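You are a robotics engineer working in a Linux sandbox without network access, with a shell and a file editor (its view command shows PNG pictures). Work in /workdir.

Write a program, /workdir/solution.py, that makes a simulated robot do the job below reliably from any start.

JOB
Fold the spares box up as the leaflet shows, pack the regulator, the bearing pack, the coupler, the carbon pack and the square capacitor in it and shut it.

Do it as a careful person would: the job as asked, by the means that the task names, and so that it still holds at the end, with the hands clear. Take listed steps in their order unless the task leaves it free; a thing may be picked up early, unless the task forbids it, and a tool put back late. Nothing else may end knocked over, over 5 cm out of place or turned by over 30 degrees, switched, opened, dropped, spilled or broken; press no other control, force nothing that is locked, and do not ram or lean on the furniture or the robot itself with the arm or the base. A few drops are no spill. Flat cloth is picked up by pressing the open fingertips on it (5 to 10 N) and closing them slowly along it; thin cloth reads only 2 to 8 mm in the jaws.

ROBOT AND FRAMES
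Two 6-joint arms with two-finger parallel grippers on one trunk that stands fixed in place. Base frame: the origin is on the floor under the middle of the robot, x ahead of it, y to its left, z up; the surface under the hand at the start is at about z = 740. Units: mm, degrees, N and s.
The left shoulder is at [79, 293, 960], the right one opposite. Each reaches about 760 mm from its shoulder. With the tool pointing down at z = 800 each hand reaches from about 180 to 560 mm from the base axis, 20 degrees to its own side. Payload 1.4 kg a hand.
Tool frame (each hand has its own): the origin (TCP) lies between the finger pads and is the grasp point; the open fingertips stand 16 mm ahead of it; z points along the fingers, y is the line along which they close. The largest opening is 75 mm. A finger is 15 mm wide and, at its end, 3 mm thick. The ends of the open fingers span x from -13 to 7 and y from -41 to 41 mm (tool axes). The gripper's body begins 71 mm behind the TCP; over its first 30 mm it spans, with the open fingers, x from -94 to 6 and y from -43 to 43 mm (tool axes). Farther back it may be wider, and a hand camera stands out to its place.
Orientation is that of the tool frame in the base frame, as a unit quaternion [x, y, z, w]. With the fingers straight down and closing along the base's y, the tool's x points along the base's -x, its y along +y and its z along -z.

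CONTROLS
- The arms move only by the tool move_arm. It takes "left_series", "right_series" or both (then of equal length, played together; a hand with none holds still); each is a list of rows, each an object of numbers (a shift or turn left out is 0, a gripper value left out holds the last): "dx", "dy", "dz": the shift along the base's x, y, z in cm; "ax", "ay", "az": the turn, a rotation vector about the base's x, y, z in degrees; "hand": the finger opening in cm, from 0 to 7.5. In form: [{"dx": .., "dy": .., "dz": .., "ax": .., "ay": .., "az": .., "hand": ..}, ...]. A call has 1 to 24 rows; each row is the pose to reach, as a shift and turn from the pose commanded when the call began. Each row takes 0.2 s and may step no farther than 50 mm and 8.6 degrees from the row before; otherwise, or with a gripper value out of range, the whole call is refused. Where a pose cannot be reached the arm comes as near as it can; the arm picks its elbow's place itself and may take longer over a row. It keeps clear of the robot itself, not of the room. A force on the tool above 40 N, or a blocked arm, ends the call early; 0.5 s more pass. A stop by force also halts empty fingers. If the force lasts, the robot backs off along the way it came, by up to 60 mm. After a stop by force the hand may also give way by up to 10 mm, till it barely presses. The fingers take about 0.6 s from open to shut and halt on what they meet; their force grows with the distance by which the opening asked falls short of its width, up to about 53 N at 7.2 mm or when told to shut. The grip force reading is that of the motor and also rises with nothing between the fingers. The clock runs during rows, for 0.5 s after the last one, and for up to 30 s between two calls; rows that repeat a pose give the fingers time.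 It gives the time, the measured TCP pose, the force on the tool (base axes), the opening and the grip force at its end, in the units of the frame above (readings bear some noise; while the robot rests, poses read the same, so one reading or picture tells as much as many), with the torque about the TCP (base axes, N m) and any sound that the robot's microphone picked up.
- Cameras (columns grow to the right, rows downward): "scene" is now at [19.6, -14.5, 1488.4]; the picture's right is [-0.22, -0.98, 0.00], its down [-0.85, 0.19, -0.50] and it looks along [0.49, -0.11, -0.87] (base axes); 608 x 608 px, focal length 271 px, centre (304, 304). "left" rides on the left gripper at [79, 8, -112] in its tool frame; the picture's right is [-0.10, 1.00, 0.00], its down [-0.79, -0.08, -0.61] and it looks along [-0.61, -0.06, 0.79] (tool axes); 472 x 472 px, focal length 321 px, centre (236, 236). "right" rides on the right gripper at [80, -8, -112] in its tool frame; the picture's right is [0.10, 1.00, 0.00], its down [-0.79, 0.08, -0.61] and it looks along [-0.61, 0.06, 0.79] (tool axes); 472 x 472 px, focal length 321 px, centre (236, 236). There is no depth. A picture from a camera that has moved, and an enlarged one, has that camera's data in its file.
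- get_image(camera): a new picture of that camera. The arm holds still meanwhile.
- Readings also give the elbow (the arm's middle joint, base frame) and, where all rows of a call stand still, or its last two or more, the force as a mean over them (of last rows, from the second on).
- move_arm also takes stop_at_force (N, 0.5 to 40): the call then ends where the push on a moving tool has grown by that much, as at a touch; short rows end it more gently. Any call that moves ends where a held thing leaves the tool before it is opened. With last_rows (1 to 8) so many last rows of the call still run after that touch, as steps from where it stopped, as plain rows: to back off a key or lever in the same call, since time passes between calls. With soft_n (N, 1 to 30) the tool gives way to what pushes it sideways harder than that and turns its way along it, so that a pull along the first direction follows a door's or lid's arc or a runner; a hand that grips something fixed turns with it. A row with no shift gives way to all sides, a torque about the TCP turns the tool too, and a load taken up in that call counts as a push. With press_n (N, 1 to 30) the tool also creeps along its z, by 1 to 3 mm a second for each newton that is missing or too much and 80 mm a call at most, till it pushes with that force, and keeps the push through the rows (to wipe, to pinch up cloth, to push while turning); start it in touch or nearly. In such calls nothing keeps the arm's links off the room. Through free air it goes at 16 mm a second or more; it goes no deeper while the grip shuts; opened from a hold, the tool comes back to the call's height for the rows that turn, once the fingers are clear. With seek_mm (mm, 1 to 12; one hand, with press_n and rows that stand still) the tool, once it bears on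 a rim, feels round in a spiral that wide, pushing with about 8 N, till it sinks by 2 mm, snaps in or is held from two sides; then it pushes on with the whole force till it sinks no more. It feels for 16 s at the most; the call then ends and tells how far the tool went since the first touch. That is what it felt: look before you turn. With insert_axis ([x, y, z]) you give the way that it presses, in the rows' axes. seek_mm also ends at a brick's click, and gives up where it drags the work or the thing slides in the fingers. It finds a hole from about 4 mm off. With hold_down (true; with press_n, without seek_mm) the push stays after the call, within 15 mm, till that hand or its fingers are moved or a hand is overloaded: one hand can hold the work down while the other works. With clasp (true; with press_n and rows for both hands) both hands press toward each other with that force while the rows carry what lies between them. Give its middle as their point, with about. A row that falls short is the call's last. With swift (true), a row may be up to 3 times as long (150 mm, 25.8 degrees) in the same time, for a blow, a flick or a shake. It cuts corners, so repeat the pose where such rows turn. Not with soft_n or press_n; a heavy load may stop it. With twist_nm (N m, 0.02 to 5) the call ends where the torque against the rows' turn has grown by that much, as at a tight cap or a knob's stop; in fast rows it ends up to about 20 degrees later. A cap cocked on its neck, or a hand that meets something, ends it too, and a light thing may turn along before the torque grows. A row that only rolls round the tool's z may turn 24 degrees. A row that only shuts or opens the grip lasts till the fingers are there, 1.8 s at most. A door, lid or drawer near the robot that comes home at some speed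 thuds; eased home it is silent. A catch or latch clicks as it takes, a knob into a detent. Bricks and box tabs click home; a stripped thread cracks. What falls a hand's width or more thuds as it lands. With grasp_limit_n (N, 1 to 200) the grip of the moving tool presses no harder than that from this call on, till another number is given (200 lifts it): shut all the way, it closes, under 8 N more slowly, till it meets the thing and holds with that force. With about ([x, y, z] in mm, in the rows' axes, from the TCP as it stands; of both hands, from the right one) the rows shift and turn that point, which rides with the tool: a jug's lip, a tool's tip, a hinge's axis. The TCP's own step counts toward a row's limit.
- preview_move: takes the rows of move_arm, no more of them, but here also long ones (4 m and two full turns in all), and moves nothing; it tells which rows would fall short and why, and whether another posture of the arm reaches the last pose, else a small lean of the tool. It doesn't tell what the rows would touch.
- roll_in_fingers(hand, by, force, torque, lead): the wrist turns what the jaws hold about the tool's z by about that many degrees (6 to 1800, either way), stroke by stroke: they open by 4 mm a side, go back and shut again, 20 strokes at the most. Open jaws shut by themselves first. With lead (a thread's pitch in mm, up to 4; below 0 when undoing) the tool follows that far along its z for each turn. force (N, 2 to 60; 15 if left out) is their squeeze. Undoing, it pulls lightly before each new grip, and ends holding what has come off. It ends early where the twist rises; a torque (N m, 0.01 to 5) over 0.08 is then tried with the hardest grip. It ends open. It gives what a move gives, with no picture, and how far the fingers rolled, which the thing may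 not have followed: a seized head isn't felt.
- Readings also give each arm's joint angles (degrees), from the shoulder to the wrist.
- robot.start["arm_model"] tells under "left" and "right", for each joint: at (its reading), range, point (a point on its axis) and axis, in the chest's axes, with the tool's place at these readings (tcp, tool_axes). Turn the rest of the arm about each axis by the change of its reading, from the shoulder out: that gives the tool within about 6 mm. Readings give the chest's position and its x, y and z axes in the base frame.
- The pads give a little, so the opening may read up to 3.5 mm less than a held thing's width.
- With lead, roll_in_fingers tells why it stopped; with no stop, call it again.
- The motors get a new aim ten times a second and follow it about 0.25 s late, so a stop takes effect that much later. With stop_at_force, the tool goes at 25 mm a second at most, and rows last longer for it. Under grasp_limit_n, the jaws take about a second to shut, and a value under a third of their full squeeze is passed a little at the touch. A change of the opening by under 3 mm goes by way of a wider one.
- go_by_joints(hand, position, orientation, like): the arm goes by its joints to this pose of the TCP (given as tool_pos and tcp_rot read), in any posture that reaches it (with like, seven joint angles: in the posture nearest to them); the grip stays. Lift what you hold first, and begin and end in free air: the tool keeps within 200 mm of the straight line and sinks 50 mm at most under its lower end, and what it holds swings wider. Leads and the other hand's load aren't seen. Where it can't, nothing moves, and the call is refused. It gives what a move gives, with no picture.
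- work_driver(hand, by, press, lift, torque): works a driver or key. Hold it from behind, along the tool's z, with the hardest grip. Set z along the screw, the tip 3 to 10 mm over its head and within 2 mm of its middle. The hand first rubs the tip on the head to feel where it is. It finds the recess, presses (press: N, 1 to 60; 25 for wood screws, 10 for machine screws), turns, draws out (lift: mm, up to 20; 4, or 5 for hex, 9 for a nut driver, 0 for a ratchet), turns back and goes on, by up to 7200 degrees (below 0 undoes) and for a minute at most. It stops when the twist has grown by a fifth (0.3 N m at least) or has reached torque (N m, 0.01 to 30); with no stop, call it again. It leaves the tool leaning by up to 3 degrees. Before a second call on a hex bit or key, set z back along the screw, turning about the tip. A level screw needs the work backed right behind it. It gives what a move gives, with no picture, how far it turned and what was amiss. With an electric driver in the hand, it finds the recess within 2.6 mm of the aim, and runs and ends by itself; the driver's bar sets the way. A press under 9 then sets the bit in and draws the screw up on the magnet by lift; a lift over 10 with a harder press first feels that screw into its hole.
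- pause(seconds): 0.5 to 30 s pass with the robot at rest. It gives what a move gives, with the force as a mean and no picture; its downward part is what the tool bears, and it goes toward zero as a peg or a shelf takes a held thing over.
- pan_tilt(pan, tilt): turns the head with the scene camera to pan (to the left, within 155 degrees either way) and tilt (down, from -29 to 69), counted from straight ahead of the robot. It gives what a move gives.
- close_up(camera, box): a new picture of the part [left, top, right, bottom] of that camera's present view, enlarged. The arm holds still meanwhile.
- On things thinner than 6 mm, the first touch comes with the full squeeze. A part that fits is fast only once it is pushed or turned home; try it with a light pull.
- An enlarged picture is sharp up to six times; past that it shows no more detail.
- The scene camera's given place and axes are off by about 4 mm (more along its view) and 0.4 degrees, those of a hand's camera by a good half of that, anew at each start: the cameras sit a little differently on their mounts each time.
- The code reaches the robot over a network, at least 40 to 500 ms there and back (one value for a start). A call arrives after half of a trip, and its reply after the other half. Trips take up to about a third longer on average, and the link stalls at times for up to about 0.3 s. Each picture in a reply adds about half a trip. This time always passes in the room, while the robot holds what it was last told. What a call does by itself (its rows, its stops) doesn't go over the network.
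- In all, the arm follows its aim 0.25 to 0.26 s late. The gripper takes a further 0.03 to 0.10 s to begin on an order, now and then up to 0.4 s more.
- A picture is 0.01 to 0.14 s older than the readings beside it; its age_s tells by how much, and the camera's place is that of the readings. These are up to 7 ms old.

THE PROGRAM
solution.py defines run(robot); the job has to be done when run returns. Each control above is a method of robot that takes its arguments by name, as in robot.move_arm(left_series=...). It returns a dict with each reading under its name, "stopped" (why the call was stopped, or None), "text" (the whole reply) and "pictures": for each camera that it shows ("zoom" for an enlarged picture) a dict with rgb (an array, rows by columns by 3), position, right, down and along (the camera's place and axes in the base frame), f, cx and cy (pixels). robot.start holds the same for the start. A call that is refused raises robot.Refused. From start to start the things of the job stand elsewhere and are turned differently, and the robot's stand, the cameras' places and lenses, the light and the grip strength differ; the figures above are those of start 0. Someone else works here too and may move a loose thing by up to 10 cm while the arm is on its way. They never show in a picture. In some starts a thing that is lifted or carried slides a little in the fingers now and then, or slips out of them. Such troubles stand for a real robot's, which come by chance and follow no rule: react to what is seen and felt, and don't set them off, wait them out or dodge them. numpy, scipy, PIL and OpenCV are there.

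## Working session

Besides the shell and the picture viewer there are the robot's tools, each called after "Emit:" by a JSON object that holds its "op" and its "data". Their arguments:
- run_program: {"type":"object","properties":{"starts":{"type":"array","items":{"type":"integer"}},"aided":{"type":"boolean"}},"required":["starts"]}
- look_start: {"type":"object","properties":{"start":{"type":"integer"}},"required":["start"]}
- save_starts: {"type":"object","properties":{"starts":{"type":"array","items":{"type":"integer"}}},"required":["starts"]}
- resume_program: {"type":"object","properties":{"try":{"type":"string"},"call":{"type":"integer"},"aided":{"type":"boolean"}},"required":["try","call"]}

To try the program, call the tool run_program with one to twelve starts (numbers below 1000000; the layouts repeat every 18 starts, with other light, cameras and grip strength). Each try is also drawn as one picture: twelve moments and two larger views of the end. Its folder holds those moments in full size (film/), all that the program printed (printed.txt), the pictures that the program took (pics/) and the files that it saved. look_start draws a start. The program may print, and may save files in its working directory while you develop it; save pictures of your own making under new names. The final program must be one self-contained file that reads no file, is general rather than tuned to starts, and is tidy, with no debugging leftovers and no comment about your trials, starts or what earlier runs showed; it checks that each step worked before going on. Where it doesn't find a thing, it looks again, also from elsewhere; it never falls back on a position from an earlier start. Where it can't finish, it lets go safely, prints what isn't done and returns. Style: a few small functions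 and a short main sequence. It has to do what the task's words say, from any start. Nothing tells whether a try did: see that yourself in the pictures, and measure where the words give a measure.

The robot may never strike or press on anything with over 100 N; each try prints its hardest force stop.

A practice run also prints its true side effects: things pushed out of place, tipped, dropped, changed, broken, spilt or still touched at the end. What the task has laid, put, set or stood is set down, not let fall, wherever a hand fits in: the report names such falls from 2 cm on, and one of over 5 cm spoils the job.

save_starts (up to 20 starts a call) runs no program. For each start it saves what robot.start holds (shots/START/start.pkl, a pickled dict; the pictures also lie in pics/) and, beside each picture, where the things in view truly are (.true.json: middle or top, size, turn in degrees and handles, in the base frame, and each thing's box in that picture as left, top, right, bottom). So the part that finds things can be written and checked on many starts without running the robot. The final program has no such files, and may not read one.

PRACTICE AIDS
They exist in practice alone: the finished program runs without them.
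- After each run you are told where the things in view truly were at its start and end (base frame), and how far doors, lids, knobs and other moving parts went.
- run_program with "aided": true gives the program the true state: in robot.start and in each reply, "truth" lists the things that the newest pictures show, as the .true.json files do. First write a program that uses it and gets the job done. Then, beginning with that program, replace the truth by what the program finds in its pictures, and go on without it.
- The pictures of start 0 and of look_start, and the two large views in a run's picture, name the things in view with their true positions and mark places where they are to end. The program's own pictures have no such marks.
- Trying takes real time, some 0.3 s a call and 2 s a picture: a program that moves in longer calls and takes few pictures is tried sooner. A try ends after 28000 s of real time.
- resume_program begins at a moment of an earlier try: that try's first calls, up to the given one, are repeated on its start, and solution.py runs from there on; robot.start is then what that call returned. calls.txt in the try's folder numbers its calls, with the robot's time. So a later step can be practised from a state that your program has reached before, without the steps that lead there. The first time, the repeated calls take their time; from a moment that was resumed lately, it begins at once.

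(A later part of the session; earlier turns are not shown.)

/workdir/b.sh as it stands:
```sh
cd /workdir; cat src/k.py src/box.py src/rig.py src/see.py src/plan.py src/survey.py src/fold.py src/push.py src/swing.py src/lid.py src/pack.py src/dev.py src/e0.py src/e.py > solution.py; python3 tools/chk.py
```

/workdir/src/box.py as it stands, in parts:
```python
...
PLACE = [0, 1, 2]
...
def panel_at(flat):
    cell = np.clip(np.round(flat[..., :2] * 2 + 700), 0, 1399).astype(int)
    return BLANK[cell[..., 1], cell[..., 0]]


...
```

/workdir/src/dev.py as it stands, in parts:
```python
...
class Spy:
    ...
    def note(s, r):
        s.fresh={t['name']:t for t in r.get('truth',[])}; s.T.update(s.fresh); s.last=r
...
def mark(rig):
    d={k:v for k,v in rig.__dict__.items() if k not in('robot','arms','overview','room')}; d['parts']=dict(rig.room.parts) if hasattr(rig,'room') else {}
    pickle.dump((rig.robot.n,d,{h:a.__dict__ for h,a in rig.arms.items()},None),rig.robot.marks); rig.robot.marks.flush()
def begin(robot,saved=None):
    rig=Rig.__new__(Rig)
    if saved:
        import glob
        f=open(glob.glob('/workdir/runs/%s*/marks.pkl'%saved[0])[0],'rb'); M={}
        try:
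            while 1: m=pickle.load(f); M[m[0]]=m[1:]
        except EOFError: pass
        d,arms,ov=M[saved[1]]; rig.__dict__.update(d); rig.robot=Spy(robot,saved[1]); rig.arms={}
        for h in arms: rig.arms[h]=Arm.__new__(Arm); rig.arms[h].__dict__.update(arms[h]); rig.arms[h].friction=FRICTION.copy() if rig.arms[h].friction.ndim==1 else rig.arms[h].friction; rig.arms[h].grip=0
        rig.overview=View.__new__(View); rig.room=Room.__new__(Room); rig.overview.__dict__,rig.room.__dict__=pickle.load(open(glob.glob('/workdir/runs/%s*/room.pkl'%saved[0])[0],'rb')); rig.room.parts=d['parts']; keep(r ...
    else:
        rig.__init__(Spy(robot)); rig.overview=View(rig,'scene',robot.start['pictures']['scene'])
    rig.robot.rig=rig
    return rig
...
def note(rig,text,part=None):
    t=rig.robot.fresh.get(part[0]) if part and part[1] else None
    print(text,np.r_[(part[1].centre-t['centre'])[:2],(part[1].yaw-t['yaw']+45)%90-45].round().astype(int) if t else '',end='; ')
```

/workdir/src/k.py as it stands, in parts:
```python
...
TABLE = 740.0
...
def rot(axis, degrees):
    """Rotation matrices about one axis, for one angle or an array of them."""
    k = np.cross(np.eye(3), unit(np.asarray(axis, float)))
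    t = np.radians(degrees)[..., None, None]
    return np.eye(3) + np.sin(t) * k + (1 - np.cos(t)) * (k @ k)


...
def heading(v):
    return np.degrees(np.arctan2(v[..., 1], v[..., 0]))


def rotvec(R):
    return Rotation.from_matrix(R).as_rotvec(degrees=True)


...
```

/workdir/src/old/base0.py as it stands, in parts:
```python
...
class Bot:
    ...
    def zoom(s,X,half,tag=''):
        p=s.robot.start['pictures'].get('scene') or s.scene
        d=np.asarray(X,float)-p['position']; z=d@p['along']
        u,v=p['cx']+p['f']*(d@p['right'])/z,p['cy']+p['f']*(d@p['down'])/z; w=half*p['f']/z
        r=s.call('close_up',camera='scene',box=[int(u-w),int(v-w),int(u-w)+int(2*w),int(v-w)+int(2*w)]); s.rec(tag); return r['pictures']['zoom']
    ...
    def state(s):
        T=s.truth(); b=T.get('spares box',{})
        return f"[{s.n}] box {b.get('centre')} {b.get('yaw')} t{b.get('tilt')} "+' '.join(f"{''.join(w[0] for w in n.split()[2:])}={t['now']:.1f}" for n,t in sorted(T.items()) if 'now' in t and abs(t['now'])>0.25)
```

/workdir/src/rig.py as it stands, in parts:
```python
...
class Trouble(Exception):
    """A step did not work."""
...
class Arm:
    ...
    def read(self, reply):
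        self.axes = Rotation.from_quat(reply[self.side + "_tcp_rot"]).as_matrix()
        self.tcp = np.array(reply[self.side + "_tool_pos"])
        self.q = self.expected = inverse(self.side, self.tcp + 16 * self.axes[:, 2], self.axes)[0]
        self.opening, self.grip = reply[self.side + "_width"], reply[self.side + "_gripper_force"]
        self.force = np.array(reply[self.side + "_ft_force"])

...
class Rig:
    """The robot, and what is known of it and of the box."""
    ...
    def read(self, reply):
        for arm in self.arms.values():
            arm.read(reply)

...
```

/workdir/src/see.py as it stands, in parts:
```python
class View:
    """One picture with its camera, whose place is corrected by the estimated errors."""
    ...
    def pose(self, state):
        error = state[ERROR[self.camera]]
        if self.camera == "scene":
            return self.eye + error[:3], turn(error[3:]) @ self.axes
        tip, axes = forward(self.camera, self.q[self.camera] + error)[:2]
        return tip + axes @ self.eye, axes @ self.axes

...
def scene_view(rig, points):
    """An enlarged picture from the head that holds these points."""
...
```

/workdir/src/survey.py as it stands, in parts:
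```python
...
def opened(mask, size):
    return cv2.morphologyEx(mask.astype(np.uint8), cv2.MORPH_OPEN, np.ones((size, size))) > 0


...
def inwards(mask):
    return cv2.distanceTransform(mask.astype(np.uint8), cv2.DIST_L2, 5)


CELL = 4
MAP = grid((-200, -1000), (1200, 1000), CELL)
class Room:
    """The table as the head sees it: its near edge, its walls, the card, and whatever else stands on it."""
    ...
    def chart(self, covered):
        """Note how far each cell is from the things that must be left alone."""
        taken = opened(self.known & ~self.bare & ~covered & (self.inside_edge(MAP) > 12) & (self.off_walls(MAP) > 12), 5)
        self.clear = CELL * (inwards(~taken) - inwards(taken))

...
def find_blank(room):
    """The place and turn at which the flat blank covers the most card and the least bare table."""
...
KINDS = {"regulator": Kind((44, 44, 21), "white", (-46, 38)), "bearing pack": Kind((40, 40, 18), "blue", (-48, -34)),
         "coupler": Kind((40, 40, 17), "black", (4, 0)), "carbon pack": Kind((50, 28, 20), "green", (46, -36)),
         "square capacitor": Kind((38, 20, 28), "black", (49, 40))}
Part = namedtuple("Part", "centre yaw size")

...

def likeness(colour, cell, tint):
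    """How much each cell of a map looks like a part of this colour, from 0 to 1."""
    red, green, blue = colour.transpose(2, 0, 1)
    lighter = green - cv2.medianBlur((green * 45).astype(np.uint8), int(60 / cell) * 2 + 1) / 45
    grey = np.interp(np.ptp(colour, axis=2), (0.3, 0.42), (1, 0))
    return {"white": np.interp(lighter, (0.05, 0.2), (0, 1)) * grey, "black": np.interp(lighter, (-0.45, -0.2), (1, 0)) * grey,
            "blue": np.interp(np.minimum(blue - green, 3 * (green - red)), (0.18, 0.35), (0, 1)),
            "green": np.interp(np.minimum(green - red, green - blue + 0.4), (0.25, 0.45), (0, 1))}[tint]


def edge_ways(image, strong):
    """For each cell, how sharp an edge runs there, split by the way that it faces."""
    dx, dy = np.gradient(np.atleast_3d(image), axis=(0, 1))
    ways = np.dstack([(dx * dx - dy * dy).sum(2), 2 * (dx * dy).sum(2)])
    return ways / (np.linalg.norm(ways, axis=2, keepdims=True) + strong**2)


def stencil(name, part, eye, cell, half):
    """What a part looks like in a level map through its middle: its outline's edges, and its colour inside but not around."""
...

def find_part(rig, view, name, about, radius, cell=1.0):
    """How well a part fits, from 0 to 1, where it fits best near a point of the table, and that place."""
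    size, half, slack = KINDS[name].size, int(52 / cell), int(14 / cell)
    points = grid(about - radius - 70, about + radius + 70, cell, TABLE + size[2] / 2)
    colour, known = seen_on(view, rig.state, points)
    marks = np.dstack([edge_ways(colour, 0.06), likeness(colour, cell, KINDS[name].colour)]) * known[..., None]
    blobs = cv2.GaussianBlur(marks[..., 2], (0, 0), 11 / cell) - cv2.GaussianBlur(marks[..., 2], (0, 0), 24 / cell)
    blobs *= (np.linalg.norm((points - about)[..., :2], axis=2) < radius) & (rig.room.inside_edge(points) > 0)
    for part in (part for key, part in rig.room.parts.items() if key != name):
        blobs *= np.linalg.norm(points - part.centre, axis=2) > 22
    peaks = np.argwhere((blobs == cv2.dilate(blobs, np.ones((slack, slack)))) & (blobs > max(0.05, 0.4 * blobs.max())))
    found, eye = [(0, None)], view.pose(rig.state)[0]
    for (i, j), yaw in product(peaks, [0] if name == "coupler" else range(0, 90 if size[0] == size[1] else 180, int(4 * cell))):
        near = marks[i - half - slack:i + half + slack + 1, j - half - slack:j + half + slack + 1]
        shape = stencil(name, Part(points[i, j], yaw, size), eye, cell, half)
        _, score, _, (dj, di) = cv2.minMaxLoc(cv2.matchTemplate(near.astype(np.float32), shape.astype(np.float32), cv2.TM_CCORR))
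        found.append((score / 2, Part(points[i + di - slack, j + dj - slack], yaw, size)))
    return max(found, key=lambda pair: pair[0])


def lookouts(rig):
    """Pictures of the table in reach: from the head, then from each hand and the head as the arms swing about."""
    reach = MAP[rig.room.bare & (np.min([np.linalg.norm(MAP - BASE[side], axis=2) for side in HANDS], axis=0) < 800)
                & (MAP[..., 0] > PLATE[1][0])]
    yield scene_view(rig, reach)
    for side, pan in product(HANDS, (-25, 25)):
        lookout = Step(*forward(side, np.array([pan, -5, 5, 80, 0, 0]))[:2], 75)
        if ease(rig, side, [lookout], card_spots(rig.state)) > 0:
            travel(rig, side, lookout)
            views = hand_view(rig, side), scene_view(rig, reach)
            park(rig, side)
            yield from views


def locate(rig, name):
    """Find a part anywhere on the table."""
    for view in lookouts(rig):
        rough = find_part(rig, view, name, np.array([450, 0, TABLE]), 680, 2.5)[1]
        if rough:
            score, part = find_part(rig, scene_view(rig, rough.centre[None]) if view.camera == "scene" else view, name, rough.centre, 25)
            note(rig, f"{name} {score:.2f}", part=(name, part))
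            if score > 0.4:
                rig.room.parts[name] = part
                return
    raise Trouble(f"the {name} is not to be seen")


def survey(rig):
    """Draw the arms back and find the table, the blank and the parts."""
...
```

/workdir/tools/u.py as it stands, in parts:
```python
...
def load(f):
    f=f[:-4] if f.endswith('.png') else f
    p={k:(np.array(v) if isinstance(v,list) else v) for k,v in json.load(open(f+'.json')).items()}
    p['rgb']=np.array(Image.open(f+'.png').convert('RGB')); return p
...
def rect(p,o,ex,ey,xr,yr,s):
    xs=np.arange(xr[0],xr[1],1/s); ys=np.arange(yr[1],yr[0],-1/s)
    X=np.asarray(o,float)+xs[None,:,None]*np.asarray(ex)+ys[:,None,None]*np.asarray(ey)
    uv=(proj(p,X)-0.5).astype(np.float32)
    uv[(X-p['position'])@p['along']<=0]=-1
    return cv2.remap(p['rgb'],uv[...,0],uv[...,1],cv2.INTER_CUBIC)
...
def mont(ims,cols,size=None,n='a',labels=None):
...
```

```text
truly, at the start (base frame, mm): spares box middle [360.0, -249.0, 741.0], turned 106.0 degrees; regulator middle [484.0, 112.0, 756.0], turned -60.0 degrees; spares box inside top [359.0, -250.0, 743.0], turned 106.0 degrees; bearing pack middle [667.0, -133.0, 749.0], turned -138.0 degrees; coupler middle [689.0, -18.0, 750.0], turned -136.0 degrees; carbon pack middle [454.0, 15.0, 750.0], turned -94.0 degrees; square capacitor middle [616.0, -204.0, 757.0], turned 68.0 degrees; spares box right side middle [329.0, -138.0, 741.0], turned to 0.0 degrees (shut 90.0, open 0.0); spares box back wall middle [259.0, -278.0, 741.0], turned to -0.0 degrees (shut 90.0, open 0.0); spares box right back ear middle [228.0, -167.0, 741.0], turned to 0.0 degrees (shut 90.0, open 0.0); spares box right front ear middle [433.0, -109.0, 741.0], turned to -0.0 degrees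 (shut 90.0, open 0.0); spares box left side middle [392.0, -361.0, 741.0], turned to 0.0 degrees (shut 90.0, open 0.0); spares box left back ear middle [290.0, -389.0, 741.0], turned to 0.0 degrees (shut 90.0, open 0.0); spares box front wall middle [462.0, -221.0, 741.0], turned to -0.0 degrees (shut 90.0, open 0.0); spares box lid middle [162.0, -305.0, 741.0], turned to 0.0 degrees (shut 90.0, open 0.0); spares box wall top middle [489.0, -213.0, 741.0], turned to -0.0 degrees (shut 90.0, open 0.0)
truly, at the end (base frame, mm): spares box middle [360.0, -249.0, 741.0], turned 106.0 degrees; regulator middle [484.0, 112.0, 756.0], turned -60.0 degrees; spares box inside top [359.0, -250.0, 743.0], turned 106.0 degrees; bearing pack middle [667.0, -133.0, 749.0], turned -138.0 degrees; coupler middle [689.0, -18.0, 750.0], turned -136.0 degrees; carbon pack middle [454.0, 15.0, 750.0], turned -94.0 degrees; square capacitor middle [616.0, -204.0, 757.0], turned 68.0 degrees; spares box left lid wing middle [187.0, -407.0, 741.0], turned to 0.0 degrees (shut 90.0, open 0.0); spares box left back ear middle [290.0, -389.0, 741.0], turned to 0.0 degrees (shut 90.0, open 0.0); spares box lid middle [162.0, -305.0, 741.0], turned to 0.0 degrees (shut 90.0, open 0.0); yellow pole coil middle [101.0, -616.0, 755.0], turned -140.0 degrees; spares box back wall middle [259.0, -278.0, 741.0], turned to -0.0 degrees (shut 90.0, open 0.0); spares box left side middle [392.0, -361.0, 741.0], turned to 0.0 degrees (shut 90.0, open 0.0); red pole coil middle [164.0, -678.0, 755.0], turned -144.0 degrees; blue pole coil middle [46.0, -671.0, 755.0], turned -129.0 degrees; spares box right lid wing middle [130.0, -204.0, 741.0], turned to 0.0 degrees (shut 90.0, open 0.0)
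truly, parts that move: spares box right side turns from 90 (shut) to 0 (open) degrees: 0 at the start, 0 to 0 on the way, 0 at the end; spares box back wall turns from 90 (shut) to 0 (open) degrees: -0 at the start, -0 to -0 on the way, -0 at the end; spares box right back ear turns from 90 (shut) to 0 (open) degrees: 0 at the start, 0 to 0 on the way, 0 at the end; spares box right front ear turns from 90 (shut) to 0 (open) degrees: -0 at the start, -0 to -0 on the way, -0 at the end; spares box left side turns from 90 (shut) to 0 (open) degrees: 0 at the start, 0 to 0 on the way, 0 at the end; spares box left back ear turns from 90 (shut) to 0 (open) degrees: 0 at the start, 0 to 0 on the way, 0 at the end; spares box front wall turns from 90 (shut) to 0 (open) degrees: -0 at the start, -0 to -0 on the way, -0 at the end; spares box lid turns from 90 (shut) to 0 (open) degrees: 0 at the start, 0 to 0 on the way, 0 at the end
square capacitor 0.82 [  0 -10   0]; Traceback (most recent call last):
  File "<frozen runpy>", line 203, in _run_module_as_main
  File "<frozen runpy>", line 88, in _run_code
  File "solution.py", line 1371, in run
    rig=begin(robot); survey(rig); keep(rig); room=rig.room
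                      ~~~~~~^^^^^
  File "solution.py", line 778, in survey
    locate(rig, name)
    ~~~~~~^^^^^^^^^^^
  File "solution.py", line 757, in locate
    for view in lookouts(rig):
                ~~~~~~~~^^^^^
  File "solution.py", line 749, in lookouts
    travel(rig, side, lookout)
    ~~~~~~^^^^^^^^^^^^^^^^^^^^
  File "solution.py", line 571, in travel
    rig.move(side, [Step(*forward(side, row)[:2], goal.width) for row in q], pace=40)
    ~~~~~~~~^^^^^^^^^^^^^^^^^^^^^^^^^^^^^^^^^^^^^^^^^^^^^^^^^^^^^^^^^^^^^^^^^^^^^^^^^
  File "solution.py", line 1342, in _m
    mark(s); r=_move(s,*a,**k); mark(s); return r
    ~~~~^^^
  File "solution.py", line 1324, in mark
    pickle.dump((rig.robot.n,d,{h:a.__dict__ for h,a in rig.arms.items()},None),rig.robot.marks); rig.robot.marks.flush()
    ~~~~~~~~~~~^^^^^^^^^^^^^^^^^^^^^^^^^^^^^^^^^^^^^^^^^^^^^^^^^^^^^^^^^^^^^^^^^^^^^^^^^^^^^^^^^
_pickle.PicklingError: Can't pickle <class '<run_path>.Part'>: import of module '<run_path>' failed

start 14: the program crashed; ended at 13 s after 15 calls; force stops 0; side effects: none; picture: runs/071_start14/film.png
truly, at the start (base frame, mm): spares box middle [300.0, -248.0, 741.0], turned 145.0 degrees; regulator middle [441.0, 86.0, 756.0], turned 101.0 degrees; spares box inside top [299.0, -250.0, 743.0], turned 145.0 degrees; bearing pack middle [506.0, 18.0, 749.0], turned -5.0 degrees; coupler middle [531.0, 113.0, 750.0], turned -92.0 degrees; carbon pack middle [675.0, -10.0, 750.0], turned 106.0 degrees; square capacitor middle [539.0, -152.0, 757.0], turned 40.0 degrees; spares box left side middle [394.0, -315.0, 741.0], turned to 0.0 degrees (shut 90.0, open 0.0); spares box left front ear middle [456.0, -227.0, 741.0], turned to -0.0 degrees (shut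 90.0, open 0.0); spares box front wall middle [361.0, -162.0, 741.0], turned to -0.0 degrees (shut 90.0, open 0.0); spares box wall top middle [377.0, -139.0, 741.0], turned to -0.0 degrees (shut 90.0, open 0.0); spares box inner wall middle [392.0, -117.0, 741.0], turned to 0.0 degrees (shut 90.0, open 0.0); spares box left back ear middle [333.0, -401.0, 741.0], turned to 0.0 degrees (shut 90.0, open 0.0); spares box back wall middle [239.0, -334.0, 741.0], turned to -0.0 degrees (shut 90.0, open 0.0); spares box right side middle [205.0, -181.0, 741.0], turned to 0.0 degrees (shut 90.0, open 0.0); spares box right front ear middle [268.0, -94.0, 741.0], turned to -0.0 degrees (shut 90.0, open 0.0)
truly, at the end (base frame, mm): spares box middle [300.0, -248.0, 741.0], turned 145.0 degrees; regulator middle [441.0, 86.0, 756.0], turned 101.0 degrees; spares box inside top [299.0, -250.0, 743.0], turned 145.0 degrees; bearing pack middle [506.0, 18.0, 749.0], turned -5.0 degrees; coupler middle [531.0, 113.0, 750.0], turned -92.0 degrees; carbon pack middle [675.0, -10.0, 750.0], turned 106.0 degrees; square capacitor middle [539.0, -152.0, 757.0], turned 40.0 degrees; spares box lid middle [181.0, -417.0, 741.0], turned to 0.0 degrees (shut 90.0, open 0.0); spares box left lid wing middle [265.0, -480.0, 741.0], turned to 0.0 degrees (shut 90.0, open 0.0); spares box lid flap middle [125.0, -495.0, 741.0], turned to 0.0 degrees (shut 90.0, open 0.0); spares box back wall middle [239.0, -334.0, 741.0], turned to -0.0 degrees (shut 90.0, open 0.0); spares box left back ear middle [333.0, -401.0, 741.0], turned to 0.0 degrees (shut 90.0, open 0.0); yellow pole coil middle [101.0, -616.0, 755.0], turned -140.0 degrees; spares box left side middle [394.0, -315.0, 741.0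], turned to 0.0 degrees (shut 90.0, open 0.0); red pole coil middle [164.0, -678.0, 755.0], turned -144.0 degrees; spares box right side middle [205.0, -181.0, 741.0], turned to 0.0 degrees (shut 90.0, open 0.0)
truly, parts that move: spares box left side turns from 90 (shut) to 0 (open) degrees: 0 at the start, 0 to 0 on the way, 0 at the end; spares box left front ear turns from 90 (shut) to 0 (open) degrees: -0 at the start, -0 to -0 on the way, -0 at the end; spares box front wall turns from 90 (shut) to 0 (open) degrees: -0 at the start, -0 to -0 on the way, -0 at the end; spares box wall top turns from 90 (shut) to 0 (open) degrees: -0 at the start, -0 to -0 on the way, -0 at the end; spares box inner wall turns from 90 (shut) to 0 (open) degrees: 0 at the start, 0 to 0 on the way, 0 at the end; spares box left back ear turns from 90 (shut) to 0 (open) degrees: 0 at the start, 0 to 0 on the way, 0 at the end; spares box back wall turns from 90 (shut) to 0 (open) degrees: -0 at the start, -0 to -0 on the way, -0 at the end; spares box right side turns from 90 (shut) to 0 (open) degrees: 0 at the start, 0 to 0 on the way, 0 at the end
square capacitor 0.77 [0 2 0]; carbon pack 0.67 [ 0  2 -2]; coupler 0.72 [1 1 2]; bearing pack 0.67 [ 0  2 -1]; regulator 0.69 [0 0 1]; Traceback (most recent call last):
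  File "<frozen runpy>", line 203, in _run_module_as_main
  File "<frozen runpy>", line 88, in _run_code
  File "solution.py", line 1371, in run
    rig=begin(robot); survey(rig); keep(rig); room=rig.room
                                   ~~~~^^^^^
  File "solution.py", line 1348, in keep
    def keep(rig): pickle.dump((rig.overview.__dict__,rig.room.__dict__),open('room.pkl','wb')); mark(rig)
                   ~~~~~~~~~~~^^^^^^^^^^^^^^^^^^^^^^^^^^^^^^^^^^^^^^^^^^^^^^^^^^^^^^^^^^^^^^^^^
_pickle.PicklingError: Can't pickle <class '<run_path>.Part'>: import of module '<run_path>' failed

start 15: the program crashed; ended at 17 s after 15 calls; force stops 0; side effects: none; picture: runs/071_start15/film.png
truly, at the start (base frame, mm): spares box middle [415.0, -277.0, 741.0], turned 136.0 degrees; regulator middle [663.0, 3.0, 756.0], turned -107.0 degrees; spares box inside top [414.0, -279.0, 743.0], turned 136.0 degrees; bearing pack middle [489.0, -28.0, 749.0], turned -41.0 degrees; coupler middle [594.0, -128.0, 750.0], turned -36.0 degrees; carbon pack middle [523.0, 70.0, 750.0], turned 176.0 degrees; square capacitor middle [723.0, -107.0, 757.0], turned -56.0 degrees; spares box right side middle [331.0, -198.0, 741.0], turned to 0.0 degrees (shut 90.0, open 0.0); spares box right front ear middle [405.0, -120.0, 741.0], turned to -0.0 degrees (shut 90.0, open 0.0); spares box right back ear middle [259.0, -274.0, 741.0], turned to 0.0 degrees (shut 90.0, open 0.0); spares box front wall middle [488.0, -201.0, 741.0], turned to -0.0 degrees (shut 90.0, open 0.0); spares box back wall middle [342.0, -354.0, 741.0], turned to -0.0 degrees (shut 90.0, open 0.0); spares box wall top middle [507.0, -181.0, 741.0], turned to -0.0 degrees (shut 90.0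, open 0.0); spares box inner wall middle [525.0, -161.0, 741.0], turned to 0.0 degrees (shut 90.0, open 0.0); spares box right lid wing middle [194.0, -357.0, 741.0], turned to 0.0 degrees (shut 90.0, open 0.0); spares box left side middle [499.0, -357.0, 741.0], turned to 0.0 degrees (shut 90.0, open 0.0)
truly, at the end (base frame, mm): spares box middle [415.0, -277.0, 741.0], turned 136.0 degrees; regulator middle [663.0, 3.0, 756.0], turned -107.0 degrees; spares box inside top [414.0, -279.0, 743.0], turned 136.0 degrees; bearing pack middle [489.0, -28.0, 749.0], turned -41.0 degrees; coupler middle [594.0, -128.0, 750.0], turned -36.0 degrees; carbon pack middle [523.0, 70.0, 750.0], turned 176.0 degrees; square capacitor middle [723.0, -107.0, 757.0], turned -56.0 degrees; spares box lid flap middle [207.0, -497.0, 741.0], turned to 0.0 degrees (shut 90.0, open 0.0); spares box lid middle [273.0, -427.0, 741.0], turned to 0.0 degrees (shut 90.0, open 0.0); spares box right lid wing middle [194.0, -357.0, 741.0], turned to 0.0 degrees (shut 90.0, open 0.0); yellow pole coil middle [137.0, -580.0, 755.0], turned -140.0 degrees; spares box left lid wing middle [347.0, -502.0, 741.0], turned to 0.0 degrees (shut 90.0, open 0.0); spares box back wall middle [342.0, -354.0, 741.0], turned to -0.0 degrees (shut 90.0, open 0.0); red pole coil middle [199.0, -643.0, 755.0], turned -144.0 degrees; spares box right back ear middle [259.0, -274.0, 741.0], turned to 0.0 degrees (shut 90.0, open 0.0); blue pole coil middle [81.0, -635.0, 755.0], turned -129.0 degrees
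truly, parts that move: spares box right side turns from 90 (shut) to 0 (open) degrees: 0 at the start, 0 to 0 on the way, 0 at the end; spares box right front ear turns from 90 (shut) to 0 (open) degrees: -0 at the start, -0 to -0 on the way, -0 at the end; spares box right back ear turns from 90 (shut) to 0 (open) degrees: 0 at the start, 0 to 0 on the way, 0 at the end; spares box front wall turns from 90 (shut) to 0 (open) degrees: -0 at the start, -0 to -0 on the way, -0 at the end; spares box back wall turns from 90 (shut) to 0 (open) degrees: -0 at the start, -0 to -0 on the way, -0 at the end; spares box wall top turns from 90 (shut) to 0 (open) degrees: -0 at the start, -0 to -0 on the way, -0 at the end; spares box inner wall turns from 90 (shut) to 0 (open) degrees: 0 at the start, 0 to 0 on the way, 0 at the end; spares box right lid wing turns from 90 (shut) to 0 (open) degrees: 0 at the start, 0 to 0 on the way, 0 at the end
square capacitor 0.79 [-10   4   4]; carbon pack 0.64 [-9  1  0]; coupler 0.73 [-6  3 36]; bearing pack 0.62 [-8  2 -1]; regulator 0.60 [-10   3  -1]; Traceback (most recent call last):
  File "<frozen runpy>", line 203, in _run_module_as_main
  File "<frozen runpy>", line 88, in _run_code
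  File "solution.py", line 1371, in run
    rig=begin(robot); survey(rig); keep(rig); room=rig.room
                                   ~~~~^^^^^
  File "solution.py", line 1348, in keep
    def keep(rig): pickle.dump((rig.overview.__dict__,rig.room.__dict__),open('room.pkl','wb')); mark(rig)
                   ~~~~~~~~~~~^^^^^^^^^^^^^^^^^^^^^^^^^^^^^^^^^^^^^^^^^^^^^^^^^^^^^^^^^^^^^^^^^
_pickle.PicklingError: Can't pickle <class '<run_path>.Part'>: import of module '<run_path>' failed

start 16: the program crashed; ended at 11 s after 8 calls; force stops 0; side effects: none; picture: runs/071_start16/film.png
truly, at the start (base frame, mm): spares box middle [369.0, -113.0, 741.0], turned 104.0 degrees; regulator middle [482.0, 88.0, 756.0], turned 113.0 degrees; spares box inside top [367.0, -113.0, 743.0], turned 104.0 degrees; bearing pack middle [609.0, 59.0, 749.0], turned 83.0 degrees; coupler middle [647.0, -115.0, 750.0], turned 22.0 degrees; carbon pack middle [581.0, 200.0, 750.0], turned 9.0 degrees; square capacitor middle [693.0, 4.0, 757.0], turned 114.0 degrees; spares box back wall middle [266.0, -139.0, 741.0], turned to -0.0 degrees (shut 90.0, open 0.0); spares box left back ear middle [295.0, -251.0, 741.0], turned to 0.0 degrees (shut 90.0, open 0.0); spares box lid middle [169.0, -163.0, 741.0], turned to 0.0 degrees (shut 90.0, open 0.0); spares box left side middle [397.0, -225.0, 741.0], turned to 0.0 degrees (shut 90.0, open 0.0); spares box right back ear middle [238.0, -27.0, 741.0], turned to 0.0 degrees (shut 90.0, open 0.0); spares box left lid wing middle [191.0, -266.0, 741.0], turned to 0.0 degrees (shut 90.0, open 0.0); spares box right side middle [340.0, -1.0, 741.0], turned to 0.0 degrees (shut 90.0, open 0.0); spares box right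 lid wing middle [140.0, -62.0, 741.0], turned to 0.0 degrees (shut 90.0, open 0.0); spares box front wall middle [471.0, -87.0, 741.0], turned to -0.0 degrees (shut 90.0, open 0.0)
truly, at the end (base frame, mm): spares box middle [369.0, -113.0, 741.0], turned 104.0 degrees; regulator middle [482.0, 88.0, 756.0], turned 113.0 degrees; spares box inside top [367.0, -113.0, 743.0], turned 104.0 degrees; bearing pack middle [609.0, 59.0, 749.0], turned 83.0 degrees; coupler middle [647.0, -115.0, 750.0], turned 22.0 degrees; carbon pack middle [581.0, 200.0, 750.0], turned 9.0 degrees; square capacitor middle [693.0, 4.0, 757.0], turned 114.0 degrees; yellow pole coil middle [172.0, -545.0, 755.0], turned -140.0 degrees; red pole coil middle [234.0, -607.0, 755.0], turned -144.0 degrees; blue pole coil middle [117.0, -600.0, 755.0], turned -129.0 degrees; red pole coil middle [179.0, -662.0, 755.0], turned -127.0 degrees; spares box left lid wing middle [191.0, -266.0, 741.0], turned to 0.0 degrees (shut 90.0, open 0.0); yellow pole coil middle [296.0, -669.0, 755.0], turned -135.0 degrees; spares box left back ear middle [295.0, -251.0, 741.0], turned to 0.0 degrees (shut 90.0, open 0.0)
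truly, parts that move: spares box back wall turns from 90 (shut) to 0 (open) degrees: -0 at the start, -0 to -0 on the way, -0 at the end; spares box left back ear turns from 90 (shut) to 0 (open) degrees: 0 at the start, 0 to 0 on the way, 0 at the end; spares box lid turns from 90 (shut) to 0 (open) degrees: 0 at the start, 0 to 0 on the way, 0 at the end; spares box left side turns from 90 (shut) to 0 (open) degrees: 0 at the start, 0 to 0 on the way, 0 at the end; spares box right back ear turns from 90 (shut) to 0 (open) degrees: 0 at the start, 0 to 0 on the way, 0 at the end; spares box left lid wing turns from 90 (shut) to 0 (open) degrees: 0 at the start, 0 to 0 on the way, 0 at the end; spares box right side turns from 90 (shut) to 0 (open) degrees: 0 at the start, 0 to 0 on the way, 0 at the end; spares box right lid wing turns from 90 (shut) to 0 (open) degrees: 0 at the start, 0 to 0 on the way, 0 at the end
square capacitor 0.79 [-8  1  2]; carbon pack 0.38 [-12   0   3]; Traceback (most recent call last):
  File "<frozen runpy>", line 203, in _run_module_as_main
  File "<frozen runpy>", line 88, in _run_code
  File "solution.py", line 1371, in run
    rig=begin(robot); survey(rig); keep(rig); room=rig.room
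                      ~~~~~~^^^^^
  File "solution.py", line 778, in survey
    locate(rig, name)
    ~~~~~~^^^^^^^^^^^
  File "solution.py", line 757, in locate
    for view in lookouts(rig):
                ~~~~~~~~^^^^^
  File "solution.py", line 749, in lookouts
    travel(rig, side, lookout)
    ~~~~~~^^^^^^^^^^^^^^^^^^^^
  File "solution.py", line 571, in travel
    rig.move(side, [Step(*forward(side, row)[:2], goal.width) for row in q], pace=40)
    ~~~~~~~~^^^^^^^^^^^^^^^^^^^^^^^^^^^^^^^^^^^^^^^^^^^^^^^^^^^^^^^^^^^^^^^^^^^^^^^^^
  File "solution.py", line 1342, in _m
    mark(s); r=_move(s,*a,**k); mark(s); return r
    ~~~~^^^
  File "solution.py", line 1324, in mark
    pickle.dump((rig.robot.n,d,{h:a.__dict__ for h,a in rig.arms.items()},None),rig.robot.marks); rig.robot.marks.flush()
    ~~~~~~~~~~~^^^^^^^^^^^^^^^^^^^^^^^^^^^^^^^^^^^^^^^^^^^^^^^^^^^^^^^^^^^^^^^^^^^^^^^^^^^^^^^^^
_pickle.PicklingError: Can't pickle <class '<run_path>.Part'>: import of module '<run_path>' failed

start 17: the program crashed; ended at 9 s after 8 calls; force stops 0; side effects: none; picture: runs/071_start17/film.png
truly, at the start (base frame, mm): spares box middle [384.0, -181.0, 741.0], turned 141.0 degrees; regulator middle [672.0, 33.0, 756.0], turned -40.0 degrees; spares box inside top [383.0, -182.0, 743.0], turned 141.0 degrees; bearing pack middle [467.0, 43.0, 749.0], turned 160.0 degrees; coupler middle [583.0, -45.0, 750.0], turned 137.0 degrees; carbon pack middle [682.0, -113.0, 750.0], turned -57.0 degrees; square capacitor middle [349.0, 13.0, 757.0], turned -161.0 degrees; spares box back wall middle [317.0, -263.0, 741.0], turned to -0.0 degrees (shut 90.0, open 0.0); spares box right side middle [294.0, -108.0, 741.0], turned to 0.0 degrees (shut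 90.0, open 0.0); spares box right back ear middle [228.0, -189.0, 741.0], turned to 0.0 degrees (shut 90.0, open 0.0); spares box right front ear middle [363.0, -25.0, 741.0], turned to -0.0 degrees (shut 90.0, open 0.0); spares box front wall middle [451.0, -99.0, 741.0], turned to -0.0 degrees (shut 90.0, open 0.0); spares box left side middle [473.0, -254.0, 741.0], turned to 0.0 degrees (shut 90.0, open 0.0); spares box left back ear middle [406.0, -335.0, 741.0], turned to 0.0 degrees (shut 90.0, open 0.0); spares box wall top middle [468.0, -78.0, 741.0], turned to -0.0 degrees (shut 90.0, open 0.0); spares box lid middle [253.0, -340.0, 741.0], turned to 0.0 degrees (shut 90.0, open 0.0)
truly, at the end (base frame, mm): spares box middle [384.0, -181.0, 741.0], turned 141.0 degrees; regulator middle [672.0, 33.0, 756.0], turned -40.0 degrees; spares box inside top [383.0, -182.0, 743.0], turned 141.0 degrees; bearing pack middle [467.0, 43.0, 749.0], turned 160.0 degrees; coupler middle [583.0, -45.0, 750.0], turned 137.0 degrees; carbon pack middle [682.0, -113.0, 750.0], turned -57.0 degrees; square capacitor middle [349.0, 13.0, 757.0], turned -161.0 degrees; spares box lid flap middle [192.0, -415.0, 741.0], turned to 0.0 degrees (shut 90.0, open 0.0); spares box lid middle [253.0, -340.0, 741.0], turned to 0.0 degrees (shut 90.0, open 0.0); spares box left lid wing middle [333.0, -410.0, 741.0], turned to 0.0 degrees (shut 90.0, open 0.0); yellow pole coil middle [101.0, -616.0, 755.0], turned -140.0 degrees; spares box right lid wing middle [170.0, -276.0, 741.0], turned to 0.0 degrees (shut 90.0, open 0.0); red pole coil middle [164.0, -678.0, 755.0], turned -144.0 degrees
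truly, parts that move: spares box back wall turns from 90 (shut) to 0 (open) degrees: -0 at the start, -0 to -0 on the way, -0 at the end; spares box right side turns from 90 (shut) to 0 (open) degrees: 0 at the start, 0 to 0 on the way, 0 at the end; spares box right back ear turns from 90 (shut) to 0 (open) degrees: 0 at the start, 0 to 0 on the way, 0 at the end; spares box right front ear turns from 90 (shut) to 0 (open) degrees: -0 at the start, -0 to -0 on the way, -0 at the end; spares box front wall turns from 90 (shut) to 0 (open) degrees: -0 at the start, -0 to -0 on the way, -0 at the end; spares box left side turns from 90 (shut) to 0 (open) degrees: 0 at the start, 0 to 0 on the way, 0 at the end; spares box left back ear turns from 90 (shut) to 0 (open) degrees: 0 at the start, 0 to 0 on the way, 0 at the end; spares box wall top turns from 90 (shut) to 0 (open) degrees: -0 at the start, -0 to -0 on the way, -0 at the end
square capacitor 0.68 [-6  6  1]; carbon pack 0.37 [0 8 9]; Traceback (most recent call last):
  File "<frozen runpy>", line 203, in _run_module_as_main
  File "<frozen runpy>", line 88, in _run_code
  File "solution.py", line 1371, in run
    rig=begin(robot); survey(rig); keep(rig); room=rig.room
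                      ~~~~~~^^^^^
  File "solution.py", line 778, in survey
    locate(rig, name)
    ~~~~~~^^^^^^^^^^^
  File "solution.py", line 757, in locate
    for view in lookouts(rig):
                ~~~~~~~~^^^^^
  File "solution.py", line 749, in lookouts
    travel(rig, side, lookout)
    ~~~~~~^^^^^^^^^^^^^^^^^^^^
  File "solution.py", line 571, in travel
    rig.move(side, [Step(*forward(side, row)[:2], goal.width) for row in q], pace=40)
    ~~~~~~~~^^^^^^^^^^^^^^^^^^^^^^^^^^^^^^^^^^^^^^^^^^^^^^^^^^^^^^^^^^^^^^^^^^^^^^^^^
  File "solution.py", line 1342, in _m
    mark(s); r=_move(s,*a,**k); mark(s); return r
    ~~~~^^^
  File "solution.py", line 1324, in mark
    pickle.dump((rig.robot.n,d,{h:a.__dict__ for h,a in rig.arms.items()},None),rig.robot.marks); rig.robot.marks.flush()
    ~~~~~~~~~~~^^^^^^^^^^^^^^^^^^^^^^^^^^^^^^^^^^^^^^^^^^^^^^^^^^^^^^^^^^^^^^^^^^^^^^^^^^^^^^^^^
_pickle.PicklingError: Can't pickle <class '<run_path>.Part'>: import of module '<run_path>' failed
```

```bash
cd /workdir
python3 -c "
import sys; sys.path.insert(0,'tools')
from u import *
C={1:(457,584),13:(454,15),16:(581,200),17:(682,-113),9:(686,62)}; ims=[]
for s,c in C.items():
    p=load(sorted(glob.glob(f'runs/071_start{s}/pics/*zoom.png'))[0 if s in(1,13) else 3]); im=rect(p,[*c,750],[0,-1,0],[1,0,0],(-60,60),(-60,60),2); ims.append(im)
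    L=np.log(im[90:150,90:150].reshape(-1,3)+8.); print(s,np.quantile(L[:,1]-L[:,0],[.3,.5,.7,.9]).round(2).tolist(),np.quantile(L[:,1]-L[:,2],[.3,.5,.7,.9]).round(2).tolist())
ims.append(cv2.resize(load(sorted(glob.glob(f'runs/071_start1/pics/*zoom.png'))[0])['rgb'],(240,240)))
mont(ims,6)
"
```

```text
1 [0.09, 0.18, 0.26, 0.32] [0.09, 0.16, 0.2, 0.24]
13 [0.04, 0.15, 0.23, 0.33] [0.07, 0.13, 0.18, 0.25]
16 [0.0, 0.15, 0.6, 0.68] [0.06, 0.16, 0.4, 0.43]
17 [0.01, 0.13, 0.45, 0.66] [-0.0, 0.07, 0.24, 0.33]
9 [0.05, 0.21, 0.65, 0.69] [0.08, 0.2, 0.41, 0.44]
```

View /workdir/view/a.png

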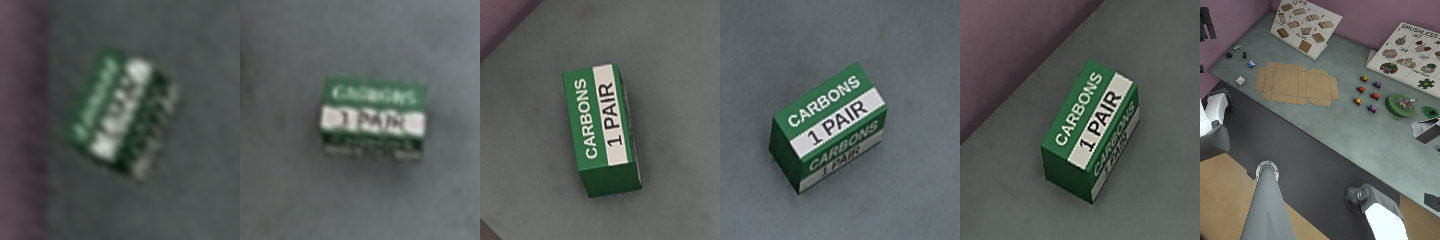

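```bash
cd /workdir; python3 - <<'E'
s=open('src/survey.py').read()
a=s.index('def likeness'); b=s.index('def edge_ways')
s=s[:a]+'''def likeness(colour, cell, tint):
    """How much each cell of a map looks like a part of this colour, from 0 to 1."""
    red, green, blue = colour.transpose(2, 0, 1)
    ground = cv2.medianBlur((colour * 45).astype(np.uint8), int(60 / cell) * 2 + 1) / 45
    lighter, grey = green - ground[..., 1], np.interp(np.ptp(colour, axis=2), (0.3, 0.42), (1, 0))
    plain = {"white": np.interp(lighter, (0.05, 0.2), (0, 1)) * grey, "black": np.interp(lighter, (-0.45, -0.2), (1, 0)) * grey}
    if tint in plain:
        return plain[tint]
    greener = green - red - np.maximum(ground[..., 1] - ground[..., 0], 0.05)
    hue = np.minimum(blue - green - 0.12, 2 * greener) if tint == "blue" else np.minimum(greener, green - blue + 0.15)
    hue = np.interp(hue, (0.08, 0.2), (0, 1))
    return np.maximum(hue, sum(plain.values()) * (inwards(~opened(hue > 0.5, int(6 / cell))) < 15 / cell))


'''+s[b:]
a=s.index('    found, eye = [(0, None)]'); b=s.index('def lookouts')
s=s[:a]+'''    found, eye = [], view.pose(rig.state)[0]
    for i, j in peaks:
        near, fits = marks[i - half - slack:i + half + slack + 1, j - half - slack:j + half + slack + 1].astype(np.float32), []
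        for yaw in [0] if name == "coupler" else range(0, 90 if size[0] == size[1] else 180, int(4 * cell)):
            shape = stencil(name, Part(points[i, j], yaw, size), eye, cell, half).astype(np.float32)
            _, score, _, (dj, di) = cv2.minMaxLoc(cv2.matchTemplate(near, shape, cv2.TM_CCORR))
            fits.append(Part(points[i + di - slack, j + dj - slack], yaw, size, score / 2))
        found.append(best(fits))
    return sorted(found, key=lambda part: -part.score)


'''+s[b:]
s=s.replace('''Part = namedtuple("Part", "centre yaw size")''','''Part = namedtuple("Part", "centre yaw size score", defaults=(1,))''').replace('def find_part(','def sightings(').replace('''"""How well a part fits, from 0 to 1, where it fits best near a point of the table, and that place."""''','''"""The places near a point of the table where a part may lie, the best fit first."""''').replace("blobs > max(0.05, 0.4 * blobs.max())","blobs > 0.1")
a=s.index('        rough = find_part'); b=s.index('    raise Trouble(f"the {name} is not')
s=s[:a]+'''        found = [part for rough in sightings(rig, view, name, np.array([450, 0, TABLE]), 680, 2.5)[:3] if rough.score > 0.25
                 for part in sightings(rig, scene_view(rig, rough.centre[None]) if view.camera == "scene" else view, name, rough.centre, 25)]
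        [note(rig, f"{name[:3]} {part.score:.2f}", part=(name, part)) for part in found]
        if found and best(found).score > 0.45:
            rig.room.parts[name] = best(found)
            return
'''+s[b:]
open('src/survey.py','w').write(s)
k=open('src/k.py').read().replace('def rotvec(R)','''def best(found):
    return max(found, key=lambda one: one.score)


def rotvec(R)'''); open('src/k.py','w').write(k)
s=open('src/dev.py').read()
s=s.replace("d['parts']=dict(rig.room.parts)","d['parts']={k:tuple(v) for k,v in rig.room.parts.items()}").replace("rig.room.parts=d['parts']","rig.room.parts={k:Part(*v) for k,v in d['parts'].items()}").replace("(rig.overview.__dict__,rig.room.__dict__),open","(rig.overview.__dict__,dict(rig.room.__dict__,parts={})),open")
open('src/dev.py','w').write(s)
E
cat > tools/sv.py <<'E'
import sys,time,pickle; sys.path.insert(0,'/workdir/tools')
import u
from u import glob,json
for f in 'k box rig see survey'.split(): exec(open(f'/workdir/src/{f}.py').read())
out={}
for s in range(18):
    new=s==1 or s>8; run=f'/workdir/runs/07{int(new)}_start{s}'; L=list(map(json.loads,open(run+'/log.jsonl')))
    T={t['name']:t for d in L for t in d.get('truth',[])}
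    k=[i for i,d in enumerate(L) if d['call']=='get_image'][-1]
    class R: start=[d for d in L[:k] if 'left_tool_pos' in d][-1]
    S=sorted(glob.glob(run+'/pics/*scene.png')); Zs=sorted(glob.glob(run+'/pics/*zoom.png'))
    rig=Rig(R); v=View(rig,'scene',u.load(S[-1]))
    rig.room=room=Room(v,rig.state); rig.state[PLACE]=find_blank(room)
    b=T['spares box']; print(s,round(heading(room.edge[0])),round(room.edge[1]),[(round(heading(w)),round(e)) for w,e in room.walls],((rig.state[:3]-[*b['centre'][:2],b['yaw']]+180)%360-180).round().astype(int),end=' ')
    z=View(rig,'scene',u.load(Zs[0 if new else -1]))
    cov=CELL*inwards(panel_at((MAP-[*rig.state[:2],0])@rot(Z,rig.state[2]))<0)<14
    for k,n in enumerate(reversed(KINDS)):
        ps=sightings(rig,z,n,np.array([450,0,740.]),680,2.5)
        print(n[:3],*[f"{p.score*100:.0f}{'' if np.linalg.norm(p.centre-T[n]['centre'])<20 else 'x'}" for p in ps[:2]],end='')
        try: z6=View(rig,'scene',u.load(Zs[1+k if new else 5-k])); print(f">{sightings(rig,z6,n,np.array(T[n]['centre']),25)[0].score*100:.0f}",end='')
        except IndexError: pass
        print(end=' '); room.parts[n]=Part(np.r_[T[n]['centre'][:2],740+KINDS[n].size[2]/2],T[n]['yaw'],KINDS[n].size)
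        cov|=np.linalg.norm((MAP-room.parts[n].centre),axis=2)<52
    print(); room.chart(cov)
    out[s]=(R.start,dict(room.__dict__,parts={k:tuple(p) for k,p in room.parts.items()}),rig.state)
pickle.dump(out,open('/workdir/tools/rooms.pkl','wb'))
E
python3 tools/sv.py
```

```text
0 135 -192 [(45, 585)] [6 3 1] squ 79 67x>73 car 79>81 cou 76 44x>70 bea 74>82 reg 59 50x>60 
1 180 -204 [(90, 620)] [ 4 -8  0] squ 83 64x>83 car 49x 44>41 cou 78 44x bea 73 35x reg 67 48x 
2 135 -153 [(45, 520)] [-3 -4  0] squ 83 60x>81 car 72>78 cou 71 59x>71 bea 54>73 reg 68 51x>71 
3 135 -153 [(45, 585)] [ 7  0 -1] squ 84 62x>82 car 65>77 cou 82 55x>72 bea 76>82 reg 67 48x>66 
4 135 -156 [(45, 532)] [ 7 -1  1] squ 80 67x>79 car 78>83 cou 77 46x>72 bea 73>78 reg 63 44x>69 
5 135 -144 [(45, 569)] [-1  6  0] squ 84 66x>78 car 66>75 cou 79 40x>73 bea 66>79 reg 55 47x>63 
6 135 -195 [(45, 529)] [8 1 0] squ 80 67x>78 car 76>78 cou 79 37x>70 bea 72>80 reg 59 44x>62 
7 135 -141 [(45, 475)] [-2  2  1] squ 79 71x>74 car 73>78 cou 80 43x>73 bea 60>71 reg 66 47x>70 
8 135 -243 [(45, 574)] [1 4 0] squ 84 62x>77 car 80>73 cou 70 55x>67 bea 42>49 reg 54 51x>56 
9 135 -156 [(45, 563)] [-2 -5 -1] squ 80 60x>81 car 66>62 cou 72 61x>67 bea 75>72 reg 59 44x>61 
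10 134 -151 [(44, 521)] [-3 -7  0] squ 79 64x>76 car 79>80 cou 76 52x bea 74>67 reg 64 50x>64 
11 134 -198 [(44, 589)] [6 4 0] squ 83 67x>82 car 79>83 cou 77 58x>46 bea 74>77 reg 60 45x>64 
12 135 -240 [(45, 631)] [ 7 -4  0] squ 77 66x>73 car 72>69 cou 75 40x>65 bea 74>71 reg 58 45x>56 
13 135 -201 [(45, 518)] [  0 -11  -1] squ 84 69x>80 car 57>50 cou 75 69x bea 66 reg 70 50x 
14 135 -195 [(45, 526)] [4 0 0] squ 76 63x>77 car 79>78 cou 79 57x>51 bea 69>64 reg 66 43x>69 
15 135 -195 [(45, 569)] [-3  5  1] squ 80 61x>80 car 77 75>78 cou 76 64x>22 bea 74>68 reg 54 47x>60 
16 135 -192 [(45, 619)] [-1  5  1] squ 82 63x>79 car 67>67 cou 74 60x bea 73 25x reg 60 43x 
17 135 -187 [(45, 526)] [-4  5  0] squ 78 65x>67 car 59>55 cou 79 52x>72 bea 77 reg 58 44x 
```

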